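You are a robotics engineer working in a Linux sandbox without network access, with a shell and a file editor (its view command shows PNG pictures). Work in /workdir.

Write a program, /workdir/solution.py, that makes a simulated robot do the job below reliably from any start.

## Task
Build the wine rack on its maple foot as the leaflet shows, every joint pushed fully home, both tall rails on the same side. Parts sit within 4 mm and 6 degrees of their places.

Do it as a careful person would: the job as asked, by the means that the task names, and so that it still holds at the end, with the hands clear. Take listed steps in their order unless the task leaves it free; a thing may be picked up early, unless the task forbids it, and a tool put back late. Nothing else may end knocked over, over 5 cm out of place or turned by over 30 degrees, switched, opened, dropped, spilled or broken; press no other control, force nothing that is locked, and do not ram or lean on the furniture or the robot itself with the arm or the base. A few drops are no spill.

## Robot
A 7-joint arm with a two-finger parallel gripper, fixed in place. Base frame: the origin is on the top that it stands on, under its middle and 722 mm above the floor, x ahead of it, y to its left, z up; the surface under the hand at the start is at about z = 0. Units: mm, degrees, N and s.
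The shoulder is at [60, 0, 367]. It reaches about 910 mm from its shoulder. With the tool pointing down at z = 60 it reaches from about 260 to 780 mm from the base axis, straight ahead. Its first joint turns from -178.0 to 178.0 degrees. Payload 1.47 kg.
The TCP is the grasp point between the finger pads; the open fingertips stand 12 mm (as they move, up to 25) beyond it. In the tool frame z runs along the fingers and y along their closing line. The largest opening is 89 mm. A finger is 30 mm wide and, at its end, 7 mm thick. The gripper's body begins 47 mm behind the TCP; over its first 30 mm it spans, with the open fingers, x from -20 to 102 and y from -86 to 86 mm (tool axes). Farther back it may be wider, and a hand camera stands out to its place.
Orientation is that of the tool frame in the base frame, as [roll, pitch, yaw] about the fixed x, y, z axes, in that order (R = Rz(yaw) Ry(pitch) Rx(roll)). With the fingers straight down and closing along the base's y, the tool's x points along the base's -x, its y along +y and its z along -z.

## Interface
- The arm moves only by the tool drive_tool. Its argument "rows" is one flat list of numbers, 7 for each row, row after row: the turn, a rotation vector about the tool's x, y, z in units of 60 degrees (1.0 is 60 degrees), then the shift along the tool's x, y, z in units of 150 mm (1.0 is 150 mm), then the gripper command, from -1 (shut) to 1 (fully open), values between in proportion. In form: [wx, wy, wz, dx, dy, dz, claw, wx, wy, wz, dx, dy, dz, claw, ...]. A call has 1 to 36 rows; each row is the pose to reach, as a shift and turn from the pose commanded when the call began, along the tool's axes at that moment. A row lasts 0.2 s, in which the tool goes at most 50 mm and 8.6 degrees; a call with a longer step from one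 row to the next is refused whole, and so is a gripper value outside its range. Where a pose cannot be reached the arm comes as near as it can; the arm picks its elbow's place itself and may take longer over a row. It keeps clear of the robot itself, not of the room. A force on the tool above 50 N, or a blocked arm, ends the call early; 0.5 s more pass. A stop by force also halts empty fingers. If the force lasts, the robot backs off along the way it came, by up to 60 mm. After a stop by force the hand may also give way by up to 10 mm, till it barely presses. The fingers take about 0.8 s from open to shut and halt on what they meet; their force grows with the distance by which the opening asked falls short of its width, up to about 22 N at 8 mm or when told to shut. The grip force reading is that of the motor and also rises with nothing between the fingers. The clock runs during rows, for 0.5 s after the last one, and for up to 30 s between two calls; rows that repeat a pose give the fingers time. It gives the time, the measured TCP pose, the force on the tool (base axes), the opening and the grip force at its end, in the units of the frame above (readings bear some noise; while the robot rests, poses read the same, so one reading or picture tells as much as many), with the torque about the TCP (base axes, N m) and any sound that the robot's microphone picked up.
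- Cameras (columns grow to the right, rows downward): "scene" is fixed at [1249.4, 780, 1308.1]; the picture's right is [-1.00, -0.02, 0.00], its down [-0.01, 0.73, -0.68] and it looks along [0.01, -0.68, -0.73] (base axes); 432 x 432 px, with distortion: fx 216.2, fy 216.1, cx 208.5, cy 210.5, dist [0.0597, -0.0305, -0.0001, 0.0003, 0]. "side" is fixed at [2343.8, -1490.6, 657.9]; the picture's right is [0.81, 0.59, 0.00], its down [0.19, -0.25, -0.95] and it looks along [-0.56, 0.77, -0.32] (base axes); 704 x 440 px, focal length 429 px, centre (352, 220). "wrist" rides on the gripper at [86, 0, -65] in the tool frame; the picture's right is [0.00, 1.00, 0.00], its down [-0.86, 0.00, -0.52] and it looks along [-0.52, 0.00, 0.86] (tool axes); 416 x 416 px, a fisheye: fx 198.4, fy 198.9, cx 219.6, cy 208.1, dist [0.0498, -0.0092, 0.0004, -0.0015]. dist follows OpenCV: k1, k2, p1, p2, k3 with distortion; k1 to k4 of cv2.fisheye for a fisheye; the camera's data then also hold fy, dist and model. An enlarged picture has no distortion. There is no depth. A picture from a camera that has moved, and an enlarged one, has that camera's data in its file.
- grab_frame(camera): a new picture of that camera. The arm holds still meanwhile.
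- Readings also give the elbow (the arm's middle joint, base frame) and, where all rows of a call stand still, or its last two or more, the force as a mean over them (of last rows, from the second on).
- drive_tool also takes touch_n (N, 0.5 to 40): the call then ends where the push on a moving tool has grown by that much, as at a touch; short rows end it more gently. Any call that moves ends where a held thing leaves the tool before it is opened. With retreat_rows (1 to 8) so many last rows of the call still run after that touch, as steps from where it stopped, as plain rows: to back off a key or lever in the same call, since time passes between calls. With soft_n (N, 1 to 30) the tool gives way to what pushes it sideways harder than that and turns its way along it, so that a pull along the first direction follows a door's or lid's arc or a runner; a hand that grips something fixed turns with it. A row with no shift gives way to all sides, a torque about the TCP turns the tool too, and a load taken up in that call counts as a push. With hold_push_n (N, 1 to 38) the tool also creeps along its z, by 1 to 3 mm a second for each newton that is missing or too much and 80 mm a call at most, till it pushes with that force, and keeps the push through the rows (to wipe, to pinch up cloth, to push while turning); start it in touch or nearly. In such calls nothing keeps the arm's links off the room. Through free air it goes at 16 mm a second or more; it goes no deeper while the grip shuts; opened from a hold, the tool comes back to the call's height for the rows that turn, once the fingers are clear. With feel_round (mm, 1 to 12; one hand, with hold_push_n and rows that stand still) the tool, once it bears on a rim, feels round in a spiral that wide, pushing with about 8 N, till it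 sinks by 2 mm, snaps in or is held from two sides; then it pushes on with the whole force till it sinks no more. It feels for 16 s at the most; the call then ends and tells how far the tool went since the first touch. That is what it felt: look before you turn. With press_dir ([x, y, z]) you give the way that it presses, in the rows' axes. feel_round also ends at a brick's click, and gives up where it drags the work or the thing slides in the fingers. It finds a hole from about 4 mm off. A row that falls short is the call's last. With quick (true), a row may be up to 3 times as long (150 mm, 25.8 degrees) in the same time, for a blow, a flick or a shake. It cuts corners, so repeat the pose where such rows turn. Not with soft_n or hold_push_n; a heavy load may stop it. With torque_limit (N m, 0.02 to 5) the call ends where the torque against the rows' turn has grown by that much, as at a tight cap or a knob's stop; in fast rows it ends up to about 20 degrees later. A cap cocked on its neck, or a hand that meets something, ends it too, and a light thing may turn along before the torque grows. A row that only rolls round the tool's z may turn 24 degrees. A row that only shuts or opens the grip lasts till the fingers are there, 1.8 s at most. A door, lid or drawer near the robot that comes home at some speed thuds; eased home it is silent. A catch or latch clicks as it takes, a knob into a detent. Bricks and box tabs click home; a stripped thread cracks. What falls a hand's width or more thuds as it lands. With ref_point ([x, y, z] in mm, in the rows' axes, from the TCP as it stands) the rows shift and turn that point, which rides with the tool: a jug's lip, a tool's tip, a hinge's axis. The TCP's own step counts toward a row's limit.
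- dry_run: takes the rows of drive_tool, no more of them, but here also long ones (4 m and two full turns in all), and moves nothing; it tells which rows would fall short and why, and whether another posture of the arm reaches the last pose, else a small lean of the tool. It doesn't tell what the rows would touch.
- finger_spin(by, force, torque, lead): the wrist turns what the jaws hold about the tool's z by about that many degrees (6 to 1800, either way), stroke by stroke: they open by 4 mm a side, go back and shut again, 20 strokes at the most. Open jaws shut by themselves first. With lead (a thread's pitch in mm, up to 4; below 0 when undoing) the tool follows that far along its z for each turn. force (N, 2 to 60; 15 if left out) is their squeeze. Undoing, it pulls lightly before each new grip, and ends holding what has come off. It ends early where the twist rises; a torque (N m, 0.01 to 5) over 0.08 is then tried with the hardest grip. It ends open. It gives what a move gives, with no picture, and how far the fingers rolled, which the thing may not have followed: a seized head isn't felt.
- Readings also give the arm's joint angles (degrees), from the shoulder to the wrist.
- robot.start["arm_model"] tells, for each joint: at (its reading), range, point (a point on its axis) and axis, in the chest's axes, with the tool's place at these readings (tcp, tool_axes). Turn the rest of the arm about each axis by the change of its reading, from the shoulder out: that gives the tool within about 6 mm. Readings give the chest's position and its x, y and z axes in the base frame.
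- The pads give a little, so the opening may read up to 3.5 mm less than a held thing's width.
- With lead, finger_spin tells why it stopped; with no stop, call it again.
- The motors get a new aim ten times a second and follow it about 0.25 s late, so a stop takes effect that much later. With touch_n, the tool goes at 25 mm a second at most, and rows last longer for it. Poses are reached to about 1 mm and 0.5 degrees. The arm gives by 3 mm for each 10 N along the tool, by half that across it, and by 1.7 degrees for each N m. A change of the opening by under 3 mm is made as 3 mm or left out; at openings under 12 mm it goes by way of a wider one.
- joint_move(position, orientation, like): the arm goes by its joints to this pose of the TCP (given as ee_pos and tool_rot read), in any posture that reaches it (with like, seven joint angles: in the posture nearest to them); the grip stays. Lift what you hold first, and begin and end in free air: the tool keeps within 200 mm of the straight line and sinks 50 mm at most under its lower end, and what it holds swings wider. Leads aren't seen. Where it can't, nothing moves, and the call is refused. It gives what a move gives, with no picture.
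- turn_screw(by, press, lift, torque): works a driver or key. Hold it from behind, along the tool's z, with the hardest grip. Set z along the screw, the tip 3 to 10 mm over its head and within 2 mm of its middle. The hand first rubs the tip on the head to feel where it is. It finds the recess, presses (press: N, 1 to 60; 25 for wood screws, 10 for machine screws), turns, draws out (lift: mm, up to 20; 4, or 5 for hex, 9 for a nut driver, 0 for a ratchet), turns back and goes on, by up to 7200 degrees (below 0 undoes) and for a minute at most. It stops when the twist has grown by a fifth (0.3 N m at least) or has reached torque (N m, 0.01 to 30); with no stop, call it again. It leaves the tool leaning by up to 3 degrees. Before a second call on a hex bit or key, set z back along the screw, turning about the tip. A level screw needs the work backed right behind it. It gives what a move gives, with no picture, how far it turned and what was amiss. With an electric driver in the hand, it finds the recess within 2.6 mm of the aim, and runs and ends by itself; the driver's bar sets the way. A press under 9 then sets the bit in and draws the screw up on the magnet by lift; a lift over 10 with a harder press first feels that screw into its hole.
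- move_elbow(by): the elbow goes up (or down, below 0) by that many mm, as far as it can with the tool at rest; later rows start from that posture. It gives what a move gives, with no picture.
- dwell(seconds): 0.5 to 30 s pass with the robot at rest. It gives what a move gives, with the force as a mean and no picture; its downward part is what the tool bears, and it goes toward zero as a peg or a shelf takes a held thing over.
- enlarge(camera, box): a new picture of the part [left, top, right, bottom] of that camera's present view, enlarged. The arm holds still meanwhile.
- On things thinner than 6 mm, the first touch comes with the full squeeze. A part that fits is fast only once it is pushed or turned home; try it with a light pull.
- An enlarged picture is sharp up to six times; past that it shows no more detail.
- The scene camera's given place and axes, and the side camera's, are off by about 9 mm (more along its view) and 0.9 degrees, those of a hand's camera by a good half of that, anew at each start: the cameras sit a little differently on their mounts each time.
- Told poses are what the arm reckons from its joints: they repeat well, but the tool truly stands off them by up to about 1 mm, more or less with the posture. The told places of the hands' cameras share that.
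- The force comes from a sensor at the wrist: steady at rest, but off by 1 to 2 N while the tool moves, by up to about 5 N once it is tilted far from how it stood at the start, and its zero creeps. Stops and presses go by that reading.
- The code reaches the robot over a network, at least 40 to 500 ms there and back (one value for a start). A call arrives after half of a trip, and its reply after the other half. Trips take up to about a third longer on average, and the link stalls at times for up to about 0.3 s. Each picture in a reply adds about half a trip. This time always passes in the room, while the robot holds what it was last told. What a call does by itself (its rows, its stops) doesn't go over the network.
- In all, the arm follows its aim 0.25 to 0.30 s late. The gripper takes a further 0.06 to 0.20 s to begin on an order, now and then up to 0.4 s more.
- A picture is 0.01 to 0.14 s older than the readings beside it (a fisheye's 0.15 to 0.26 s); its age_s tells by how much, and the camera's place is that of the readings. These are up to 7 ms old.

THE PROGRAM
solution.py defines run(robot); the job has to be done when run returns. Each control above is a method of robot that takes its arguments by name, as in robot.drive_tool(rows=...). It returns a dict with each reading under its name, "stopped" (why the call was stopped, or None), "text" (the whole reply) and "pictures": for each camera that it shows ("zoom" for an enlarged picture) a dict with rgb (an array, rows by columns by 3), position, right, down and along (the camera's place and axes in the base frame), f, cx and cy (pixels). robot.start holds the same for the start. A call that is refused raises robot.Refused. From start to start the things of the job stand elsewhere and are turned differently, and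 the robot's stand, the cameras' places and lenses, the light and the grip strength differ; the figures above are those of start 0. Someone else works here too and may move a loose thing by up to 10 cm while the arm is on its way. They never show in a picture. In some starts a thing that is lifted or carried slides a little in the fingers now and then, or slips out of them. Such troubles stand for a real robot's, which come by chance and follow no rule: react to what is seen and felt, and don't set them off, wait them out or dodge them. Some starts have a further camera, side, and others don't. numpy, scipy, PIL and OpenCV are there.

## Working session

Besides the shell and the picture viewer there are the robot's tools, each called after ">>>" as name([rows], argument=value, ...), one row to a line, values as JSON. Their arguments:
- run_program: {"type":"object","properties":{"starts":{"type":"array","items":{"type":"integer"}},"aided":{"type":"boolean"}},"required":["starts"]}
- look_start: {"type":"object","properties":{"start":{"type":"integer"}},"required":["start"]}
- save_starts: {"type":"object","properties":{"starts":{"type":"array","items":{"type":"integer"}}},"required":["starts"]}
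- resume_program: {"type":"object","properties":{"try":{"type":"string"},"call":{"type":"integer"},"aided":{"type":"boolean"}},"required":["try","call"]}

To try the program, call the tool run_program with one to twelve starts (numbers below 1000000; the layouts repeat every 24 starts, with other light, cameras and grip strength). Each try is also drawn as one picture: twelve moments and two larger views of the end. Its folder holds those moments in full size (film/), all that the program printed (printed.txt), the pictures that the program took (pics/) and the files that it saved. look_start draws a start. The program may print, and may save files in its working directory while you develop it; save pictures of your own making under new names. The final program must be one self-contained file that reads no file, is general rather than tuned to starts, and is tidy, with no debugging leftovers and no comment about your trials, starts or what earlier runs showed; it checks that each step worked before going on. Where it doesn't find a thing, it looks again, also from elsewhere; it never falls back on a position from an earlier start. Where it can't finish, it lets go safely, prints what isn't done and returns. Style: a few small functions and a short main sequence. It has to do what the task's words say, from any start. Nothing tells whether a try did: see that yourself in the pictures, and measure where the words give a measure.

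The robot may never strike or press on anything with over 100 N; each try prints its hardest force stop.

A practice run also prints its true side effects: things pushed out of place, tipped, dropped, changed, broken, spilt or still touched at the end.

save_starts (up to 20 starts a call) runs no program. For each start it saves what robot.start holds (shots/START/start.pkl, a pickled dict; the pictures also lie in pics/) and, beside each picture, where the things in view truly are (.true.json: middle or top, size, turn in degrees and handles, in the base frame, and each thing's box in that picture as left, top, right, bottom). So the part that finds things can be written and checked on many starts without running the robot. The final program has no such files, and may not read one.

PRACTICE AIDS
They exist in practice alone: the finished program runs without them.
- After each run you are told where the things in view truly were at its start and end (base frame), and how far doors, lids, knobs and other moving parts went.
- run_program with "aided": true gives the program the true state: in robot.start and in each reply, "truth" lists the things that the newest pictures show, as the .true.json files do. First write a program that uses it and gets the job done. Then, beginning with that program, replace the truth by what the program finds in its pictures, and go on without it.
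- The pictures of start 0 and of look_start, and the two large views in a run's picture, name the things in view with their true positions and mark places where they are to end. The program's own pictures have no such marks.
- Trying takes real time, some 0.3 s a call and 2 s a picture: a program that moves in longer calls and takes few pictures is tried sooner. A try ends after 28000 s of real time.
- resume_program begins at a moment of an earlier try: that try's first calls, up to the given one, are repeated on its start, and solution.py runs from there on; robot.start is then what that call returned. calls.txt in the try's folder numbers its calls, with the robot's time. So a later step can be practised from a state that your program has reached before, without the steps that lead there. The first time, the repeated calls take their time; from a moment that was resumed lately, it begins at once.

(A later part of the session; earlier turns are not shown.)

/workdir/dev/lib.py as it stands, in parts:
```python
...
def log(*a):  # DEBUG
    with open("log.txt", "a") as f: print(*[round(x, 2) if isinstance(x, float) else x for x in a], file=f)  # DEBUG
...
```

View /workdir/runs/096_start3105/film.png

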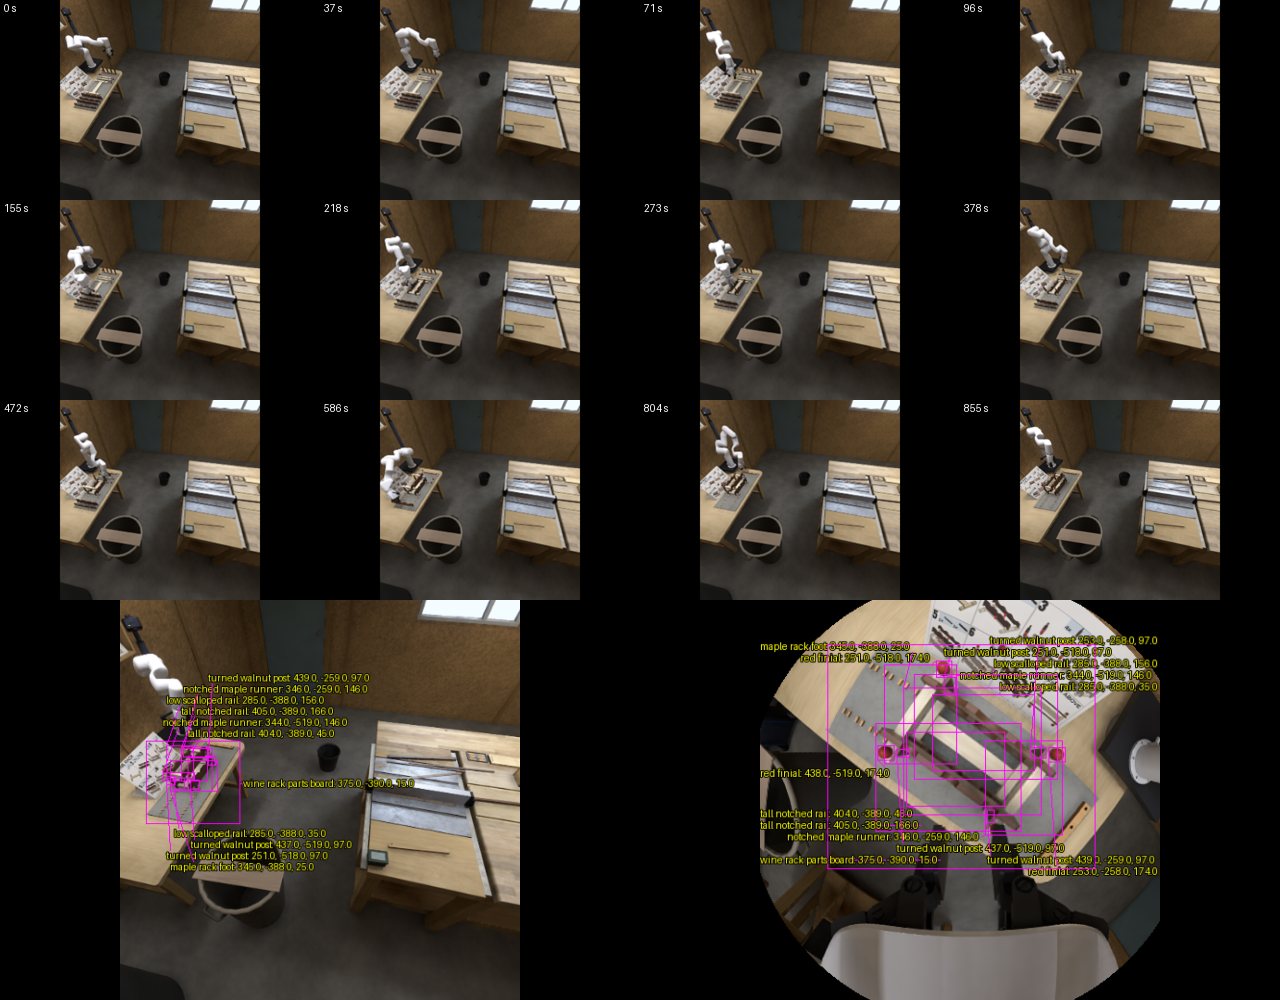

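```bash
cd /workdir; tail -32 runs/096_start3105/log.txt | cut -c1-170; echo; sed -n '/^TROUBLE 571/,/^===== finial/p' runs/096_start3104/log.txt | grep -v "^  fit\|^gentle" | cut -c1-190
```

```text
lifted 23.2 [-0.1  0.3 -0.2] 26.16 26.0 708.0
in hand [-0.21 -0.    0.08 -0.01  0.    0.  ] 0.94 [ 0.63  0.   -1.31 -0.   -9.86 -0.  ] 0.95 23.2
support runner [ 0.57 -0.36 -0.09 -0.    0.01 -0.16] 0.85
down -0.57 [ 0.38  0.31  0.57 -0.01  0.1  -0.  ] [-0.8  0.2  4.8] 23.2 None
pushed -1.57 [-0.3 -0.5  1.3]
verify [-0.22  0.05 -0.19  0.03  0.13  0.  ] 0.95 [0.95 0.94 0.31 0.32 0.31]
===== finial [-125.  288.   14.] True [ -0.54  -0.31 -31.15   5.24 -19.54  29.69] 40 55 0 30 55 0 728.3
inspect finial [-0.32  0.35  0.06  0.    0.    0.  ] 0.93
gripped 23.6 27.9 [0.2 0.3 0.1]
lifted 23.6 [ 0.1  0.3 -0.2] 25.91 26.0 745.3
in hand [-0.17  0.02  0.83  0.   -0.    0.  ] 0.91 [ 0.32  0.01  1.06  0.   -0.29 -0.  ] 0.91 23.6
support runner [-0.23  0.52 -0.11 -0.   -0.   -0.21] 0.94
down 12.06 [ -3.68   0.13 -11.49   0.09   0.    -0.03] [ 0.2 -0.1  0.5] 23.6 stopped in row 9: 
in hand [-0.05  0.03  0.2  -0.    0.    0.  ] 0.91 [-0.4   0.03  0.06 -0.    0.21  0.  ] 0.92 23.6
support runner [-0.53  0.19 -0.03 -0.   -0.    0.01] 0.96
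down -0.2 [ 0.3   0.5   0.1  -0.01  0.1  -0.03] [-0.4  0.1  3.9] 23.6 None
pushed -2.5 [ 0.4 -0.2  1.7]
verify [-0.03  0.15  0.22  0.01  0.01  0.  ] 0.95 [0.95 0.33 0.26 0.35 0.24]
===== finial [-138.  410.    1.] True [ -0.6   -0.16 -31.15   2.62 -19.89  14.85] 40 55 -42 30 55 -28 777.0
inspect finial [-0.77 -0.01  0.74 -0.   -0.   -0.  ] 0.95
gripped 23.6 28.1 [ 0.2  0.  -0.1]
lifted 23.6 [0.1 0.  0. ] 26.11 26.0 804.0
gentle [ 23.   3. -20.   0.   9.  -0.  -7.] 122.15 137.71
strayed True [ 13.  15. -40. 160.   7.  43. -20.] [-11.  12. -19. 160.  -2.  43. -13.]
in hand [-0.07  0.12  0.63  0.01 -0.    0.  ] 0.95 [0.29 0.12 0.84 0.01 0.09 0.  ] 0.95 23.6
support runner [ 0.56 -0.92 -0.24  0.   -0.01  0.13] 0.98
down 12.95 [ -4.62  -0.21 -12.1    0.01   0.1   -0.01] [0. 0. 1.] 23.6 stopped in row 6: 
in hand [ 0.26  0.01 -0.12  0.01  0.    0.  ] 0.95 [ 0.18  0.01 -0.22  0.01 -0.36  0.  ] 0.96 23.6
support runner [-0.1   0.23 -0.   -0.   -0.    0.03] 0.98
down 0.14 [ 0.28 -0.16 -0.25 -0.06  0.1   0.02] [0.  0.  1.1] 23.6 stopped in row 15:
pushed -0.36 [-0.3 -0.6  0.5]
verify [-0.05  0.3   0.83 -0.07  0.11  0.  ] 0.93 [0.93 0.95 0.29 0.25 0.28]

TROUBLE 571.2 [ -14. -285.  140.] the arm was stopped on its way: the held thing left the tool; the commanded pose is now the measured one
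rack [ 0.24 -0.07  0.   -0.   -0.    0.08] [0.83 0.61 0.23 0.22 0.25 0.6 ]
leaflet [-230.  -80.  -12.    0.  -27.    0.] 341.0 192
seen finial [170.04 131.37  -0.45   0.04  -0.22   0.1 ] [ 516.29 -259.92   11.55] 0.99
seen finial [-85.28 294.28  -1.56   0.13   0.31   0.1 ] [261.27 -96.54  10.44] 0.99
seen finial [-142.61  292.1   -13.71    0.06   -0.03    0.1 ] [203.94 -98.62  -1.71] 0.99
seen finial [ 24.71 422.77  -3.33 -44.96  81.4   45.12] [371.49  31.75   8.67] 0.86
swarm low rail [308.82 192.85  37.07 -19.27   0.51 -15.18] 0.57
swarm low rail [330.96 204.28  67.23  -1.53 -10.38 166.69] 0.15
swarm low rail [281.13 216.9   25.75 -12.82   3.86 -15.68] 0.1
seen low rail [  11.98 -317.28   18.42  -89.14   11.55  -10.91] [ 357.41 -708.28   30.42] 0.9
----- low rail [  18. -295.   19.] False [-40.86  21.89 -23.5   89.44  11.77  11.77] 63 55 0 63 55 0 608.9
inspect low rail [ 2.11  1.63  0.34 -0.12  0.13  0.51] 0.69
gripped 46.0 27.8 [-0.5 -0.1 -0.2]
lifted 46.0 [-0.2  0.  -1.2] 25.98 26.0 659.0
set down [-0.24 -0.06 -0.75  0.12 -0.3   0.3 ] [ 0.  -0.1  0.6]
inspect low rail [-1.8   0.53  0.42 -0.05 -0.16  0.04] 0.61
TROUBLE 676.0 [  0. -54. 230.] a low rail is not where it was
rack [-0.25  0.99  0.   -0.   -0.   -0.07] [0.79 0.77 0.27 0.24 0.26 0.3 ]
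leaflet [-240.  -80.  -12.    0.  -27.    0.] 391.0 192
seen finial [-142.98  292.02  -13.83    0.07   -0.03    0.1 ] [203.57 -98.7   -1.83] 0.99
seen finial [-85.55 294.02  -1.46   0.14   0.32   0.1 ] [260.99 -96.8   10.54] 0.98
seen finial [169.92 131.24  -0.77   0.05  -0.25   0.1 ] [ 516.17 -260.04   11.23] 0.98
seen finial [ 25.27 421.21  -3.16 -47.33  80.44  47.5 ] [372.05  30.19   8.84] 0.86
seen low rail [ 24.37  -1.47 153.82 -70.13 -68.17  68.72] [ 370.37 -392.5   165.82] 0.75
===== low rail [  1.  -1. 154.] False [ -44.19   12.58  -45.31  -40.52   62.64 -151.23] 49 55 0 49 55 0 713.9
inspect low rail [-1.88  1.08  0.1   0.56 -0.24 -0.44] 0.79
gripped 23.2 27.6 [-2.3  2.1 14.4]
lifted 12.0 [ 0.1  0.  -0.7] 25.51 26.0 751.2
in hand [ 0.03  0.1  -2.1   0.02  0.11 -0.24] 0.71 [-0.59  0.04 -2.51 -0.01  0.39 -0.14] 0.69 12.0
support runner [-0.97 -1.29  0.21  0.   -0.01  0.24] 0.96
support runner [-0.25 -1.35 -0.23  0.03 -0.01  0.03] 0.9
rests -1.77 [ 0.5 -0.7  0.7] stopped in row 2: 
entered [-0.1  -0.03 -0.21  0.21 -0.31 -0.19] [ 0.1 -0.6 -0.8] None
down 1.44 [-0.27 -0.34 -1.5   0.16 -0.21 -0.11] [-0.5  0.   0.5] 12.0 stopped in row 1: 
pushed 1.44 [ 0.3 -0.8  0.4]
verify [ 0.54 -1.25 -0.5   0.18 -0.57 -0.25] 0.58 [0.58 0.33 0.31 0.25 0.14 0.39 0.27 0.49 0.37 0.23 0.31 0.28 0.24 0.27 0.5  0.29 0.21]
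TROUBLE 778.3 [ 15. -18. 396.] a low rail is not in its place
rack [ 0.54  1.31  0.   -0.   -0.   -0.01] [0.78 0.58 0.24 0.57 0.23 0.46]
leaflet [-240.  -80.  -12.    0.  -27.    0.] 363.0 192
seen finial [169.79 131.25  -0.89   0.06  -0.26   0.1 ] [ 516.04 -260.04   11.11] 0.98
seen finial [-142.79  291.97  -13.78    0.07   -0.03    0.1 ] [203.75 -98.75  -1.78] 0.98
seen finial [-85.43 294.06  -1.32   0.15   0.34   0.1 ] [261.12 -96.76  10.68] 0.96
seen finial [ 25.97 421.05  -2.92 -47.59  80.31  47.78] [372.74  30.03   9.08] 0.88
seen low rail [-58.94   2.76 119.45  -0.01  -0.02  88.98] [ 287.08 -388.11  131.45] 0.8
===== low rail [-59.   3. 143.] True [   0.56   -0.    -38.55  -23.49    0.   -178.46] 28 55 0 28 55 0 815.7
inspect low rail [-1.44  0.53  1.61  0.19  0.07 -0.1 ] 0.94
gripped 12.0 28.0 [-0.2  0.  -0.2]
lifted 12.0 [ 0.1  0.1 -1.1] 25.99 26.0 857.6
in hand [ 0.13  0.04 -0.16 -0.06  0.   -0.26] 0.86 [-0.09  0.06 -0.28 -0.06  0.04 -0.25] 0.87 12.0
support runner [ 1.14  0.52  0.   -0.    0.   -0.18] 0.97
support runner [ 1.08  0.56  0.28  0.01 -0.   -0.06] 0.97
rests -2.09 [-0.2  0.6  0.1] stopped in row 2: 
entered [-0.61  0.27  0.03 -0.23  0.1   0.13] [-0.6 -0.4 -0.8] None
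down 2.02 [-0.91 -0.04 -1.85 -0.23  0.1   0.13] [-0.9 -0.5  0.2] 12.0 stopped in row 1: 
pushed 1.72 [-0.5 -0.7 -0.2]
verify [ 0.33 -1.03 -0.5   0.2  -0.46 -0.18] 0.69 [0.69 0.34 0.38 0.31 0.12 0.4  0.24 0.48 0.35 0.25 0.36 0.3  0.24 0.27 0.53 0.33 0.21]
===== finial [170. 131.  14.] True [ -0.4   -0.11 -29.73   1.31  -9.94  14.96] 40 55 0 34 55 0 880.5
```

```bash
cd /workdir; python - <<'E'
import glob,re,collections
import numpy as np
D=collections.defaultdict(list)
for f in sorted(glob.glob('runs/09[0356]_start*/log.txt')+glob.glob('runs/08[789]_start*/log.txt')):
    k=None; posts=0
    for l in open(f):
        if l.startswith('====='):
            k=l.split()[1]; posts+=k=='runner'
        if l.startswith('verify'):
            s=float(l.split(']')[1].split()[0]); D[k,posts>0].append((s,f.split('/')[1][-4:]))
for k,v in D.items():
    v.sort(); print(k,len(v),np.percentile([x[0] for x in v],[10,50,90]).round(2),v[:8])
E
cd dev; cat t59.py; sed -n '/^def refine/,/^def best_fit/p' p3_vision.py
```

```text
('tall', False) 82 [0.93 0.97 0.98] [(0.88, '3068'), (0.9, '3049'), (0.9, '3068'), (0.92, '3029'), (0.92, '3101'), (0.92, '3104'), (0.93, '3032'), (0.93, '3034')]
('low', False) 82 [0.76 0.88 0.93] [(0.67, '3101'), (0.7, '3053'), (0.7, '3077'), (0.73, '3029'), (0.75, '3102'), (0.76, '3025'), (0.76, '3035'), (0.76, '3055')]
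('post', False) 328 [0.88 0.92 0.94] [(0.81, '3099'), (0.84, '3031'), (0.85, '3067'), (0.85, '3094'), (0.85, '3108'), (0.86, '3063'), (0.86, '3097'), (0.86, '3106')]
('runner', True) 164 [0.91 0.93 0.96] [(0.75, '3030'), (0.89, '3055'), (0.9, '3065'), (0.9, '3066'), (0.91, '3022'), (0.91, '3026'), (0.91, '3034'), (0.91, '3036')]
('tall', True) 82 [0.95 0.99 0.99] [(0.87, '3097'), (0.9, '3094'), (0.91, '3013'), (0.93, '3046'), (0.94, '3101'), (0.95, '3029'), (0.95, '3053'), (0.95, '3076')]
('low', True) 82 [0.83 0.9  0.93] [(0.58, '3104'), (0.62, '3078'), (0.64, '3053'), (0.69, '3101'), (0.69, '3104'), (0.71, '3077'), (0.77, '3029'), (0.83, '3035')]
('finial', True) 323 [0.93 0.95 0.95] [(0.84, '3048'), (0.88, '3053'), (0.89, '3044'), (0.89, '3052'), (0.89, '3078'), (0.91, '3034'), (0.91, '3062'), (0.91, '3066')]
from ck import *
f=[f for f in cks(sys.argv[1],'measure') if abs(float(f.split('/')[-1].split('_')[0])-float(sys.argv[2]))<1][0]
d,vs=ck(f); p=d['more']['part']
mont([overlay(v,[(p.shape,p.pose)],k=1.5) for v in vs],len(vs),1.0,'/tmp/a.png')
def refine(shape, pose, views, slack, reaches=(5, 3, 2, 1, 1), others=(), pivot=0 * Z, debug=None):
    """Fits a part to the edges in the views. slack is how far each coordinate of its pose is in doubt, turning about
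    pivot; a seventh unknown is how much stouter it looks. Gives a Fit."""
    prior, step = np.array([*slack, SWELL], float), np.zeros(7)
    free, centred, back = np.flatnonzero(prior), pose @ frame(pivot), frame(-np.asarray(pivot))

    def misses(trial):
        part = centred @ nudge(trial[:6]) @ back
        return np.concatenate([((view.project(apply(part, points + trial[6] * out)) - pixels) * normal).sum(1) / size
                               for view, points, out, pixels, normal, size, _ in matches])

    for reach in reaches:
        matches = []
        for view in views:
            outline = shape.outline(apply(inverse(pose), view.camera[:3, 3]), pose[2, :3])
            points, tangents, out = outline[:, view.shows(apply(pose, outline[0]), others)]
            if len(points) > 3:
                found = match_edges(view, apply(pose, points + step[6] * out), tangents @ pose[:3, :3].T, reach)
                matches.append((view, points, out, *found))
        if not matches:
            return Fit(pose, 0.0, -np.inf)
        scale, found = (np.concatenate([match[k] for match in matches]) for k in (5, 6))
        spread, miss = np.maximum(0.3 * reach, 0.6 / scale), misses(step)
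        slopes = np.transpose([(misses(step + 0.01 * np.eye(7)[k]) - miss) / 0.01 for k in free])
        for _ in range(4):
            weight = found / (1 + (miss / spread) ** 2) ** 2 / spread ** 2 / 4
            change = np.linalg.solve(slopes.T * weight @ slopes + np.diag(prior[free] ** -2),
                                     -slopes.T @ (weight * miss) - step[free] * prior[free] ** -2)
            step[free] += change
            miss = miss + slopes @ change
        pose = centred @ nudge(step[:6]) @ back
    good = found & (np.abs(miss) < np.maximum(0.6, 1.2 / scale))
    if debug is not None: debug.update(matches=matches, miss=miss, good=good, pose=pose, found=found, swell=step[6])  # DEBUG
    return Fit(pose, float(good.sum() / (len(good) + 3)), 2 * good.sum() - len(good))


def level_grid(area, height, border=0):
    """Points at one height over an area, which is a box, and over a border of so many cells round it."""
    middle, half = area
    x, y = np.meshgrid(*(CELL * np.arange(-n, n + 1) for n in (half[:2] / CELL).astype(int) + border))
    return apply(middle, np.dstack([x, y, np.full_like(x, height - middle[2, 3])]))


def edge_field(view, grid):
    """The directions of the edges in a view, laid onto a level grid as doubled angles, and what it shows of it."""
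    image, seen = cv2.GaussianBlur(view.sample(view.project(grid)), (0, 0), 0.6), view.covers(grid)
    gx, gy = (cv2.Sobel(image, cv2.CV_32F, k, 1 - k) / 8 for k in (1, 0))
    xx, yy, xy = (gx * gx).sum(2), (gy * gy).sum(2), (gx * gy).sum(2)
    field = np.dstack([xx - yy, 2 * xy]) / (xx + yy + 0.6 * (image.mean(2) + 20))[..., None]
    return cv2.GaussianBlur(field * seen[..., None], (0, 0), 0.7), seen


def peaks(score, count, apart):
    """Rows and columns of the highest scores."""
    score, found = score.astype(np.float32), []
    for _ in range(count):
        found.append(np.unravel_index(score.argmax(), score.shape))
        cv2.circle(score, (int(found[-1][1]), int(found[-1][0])), apart, -1, -1)
    return found


def by_edges(shape, views, area, base, count):
    """Upright poses on a level base at which the shape's top edges fit the views best, with their scores."""
    edges, yaws = shape.top_edges, np.arange(0, 180, 2.0)
    pad = int(length(edges[:, 0, :2], axis=1).max() / CELL) + 2
    grid = level_grid(area, base + shape.height, pad)
    fields, seen = zip(*(edge_field(view, grid) for view in views))
    field, scores = (sum(fields) / np.maximum(sum(seen), 1)[..., None]).astype(np.float32), []
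    for yaw in yaws:
        turned = moved_edges(frame(yaw=yaw), edges)
        cells = np.round(turned[:, 0, :2] / CELL).astype(int) + pad
        angle = 2 * np.arctan2(turned[:, 1, 1], turned[:, 1, 0])
        stencil = np.zeros((2 * pad + 1, 2 * pad + 1, 2), np.float32)
        np.add.at(stencil, (cells[:, 1], cells[:, 0]), -np.c_[np.cos(angle), np.sin(angle)] / len(edges))
        scores.append(cv2.matchTemplate(field, stencil, cv2.TM_CCORR))
    score, yaw = np.max(scores, 0), yaws[np.argmax(scores, 0)] + heading(area[0][:3, 0])
    return [(frame([*grid[row + pad, column + pad, :2], base], yaw[row, column]), float(score[row, column]))
            for row, column in peaks(score, count, 3)]


def by_colour(shape, volume, count):
    """Middles and angles (roll, pitch, yaw) at which a shape best fills a volume, found by a swarm of guesses."""
    core = skin([(middle, half - 4) for middle, half in shape.boxes], 14) - shape.centre
    spread = [0, 90, 180] if shape.turned else [90, 30, 180]
    volume, random = volume.copy(), np.random.default_rng(0)

    def cells(states, points):
        turned = Rotation.from_euler("xyz", states[:, 3:], degrees=True).as_matrix() @ points.T
        return np.moveaxis(turned + states[:, :3, None], 1, 0) / VOXEL

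    def scores(states):
        return map_coordinates(smooth, cells(states, core), order=1).mean(1)
    for _ in range(count):
        smooth = gaussian_filter(volume, 0.7)
        seeds = np.argwhere(smooth > 0.25) * VOXEL
        if not len(seeds):
            return
        states = np.c_[random.choice(seeds, 2000), random.uniform(-1, 1, (2000, 3)) * spread]
        score = scores(states)
        for size in np.geomspace(10, 1, 30):
            trials = states + random.normal(size=states.shape) * size * [1, 1, 1, 2 * (not shape.turned), 0.7, 0.7]
            states, score = np.r_[states, trials], np.r_[score, scores(trials)]
            best = np.argsort(-score)[:int(150 * size)]
            states, score = states[best], score[best]
        log("swarm", shape.name, states[0], score[0])  # DEBUG
        taken = np.round(cells(states[:1], np.r_[core, shape.skin - shape.centre])[:, 0]).astype(int)
        for step in product((-1, 0, 1), repeat=3):
            volume.flat[np.ravel_multi_index(taken + np.c_[list(step)], volume.shape, "clip")] = 0
        if score[0] > 0.1:
            yield states[0, :3], states[0, 3:]
```

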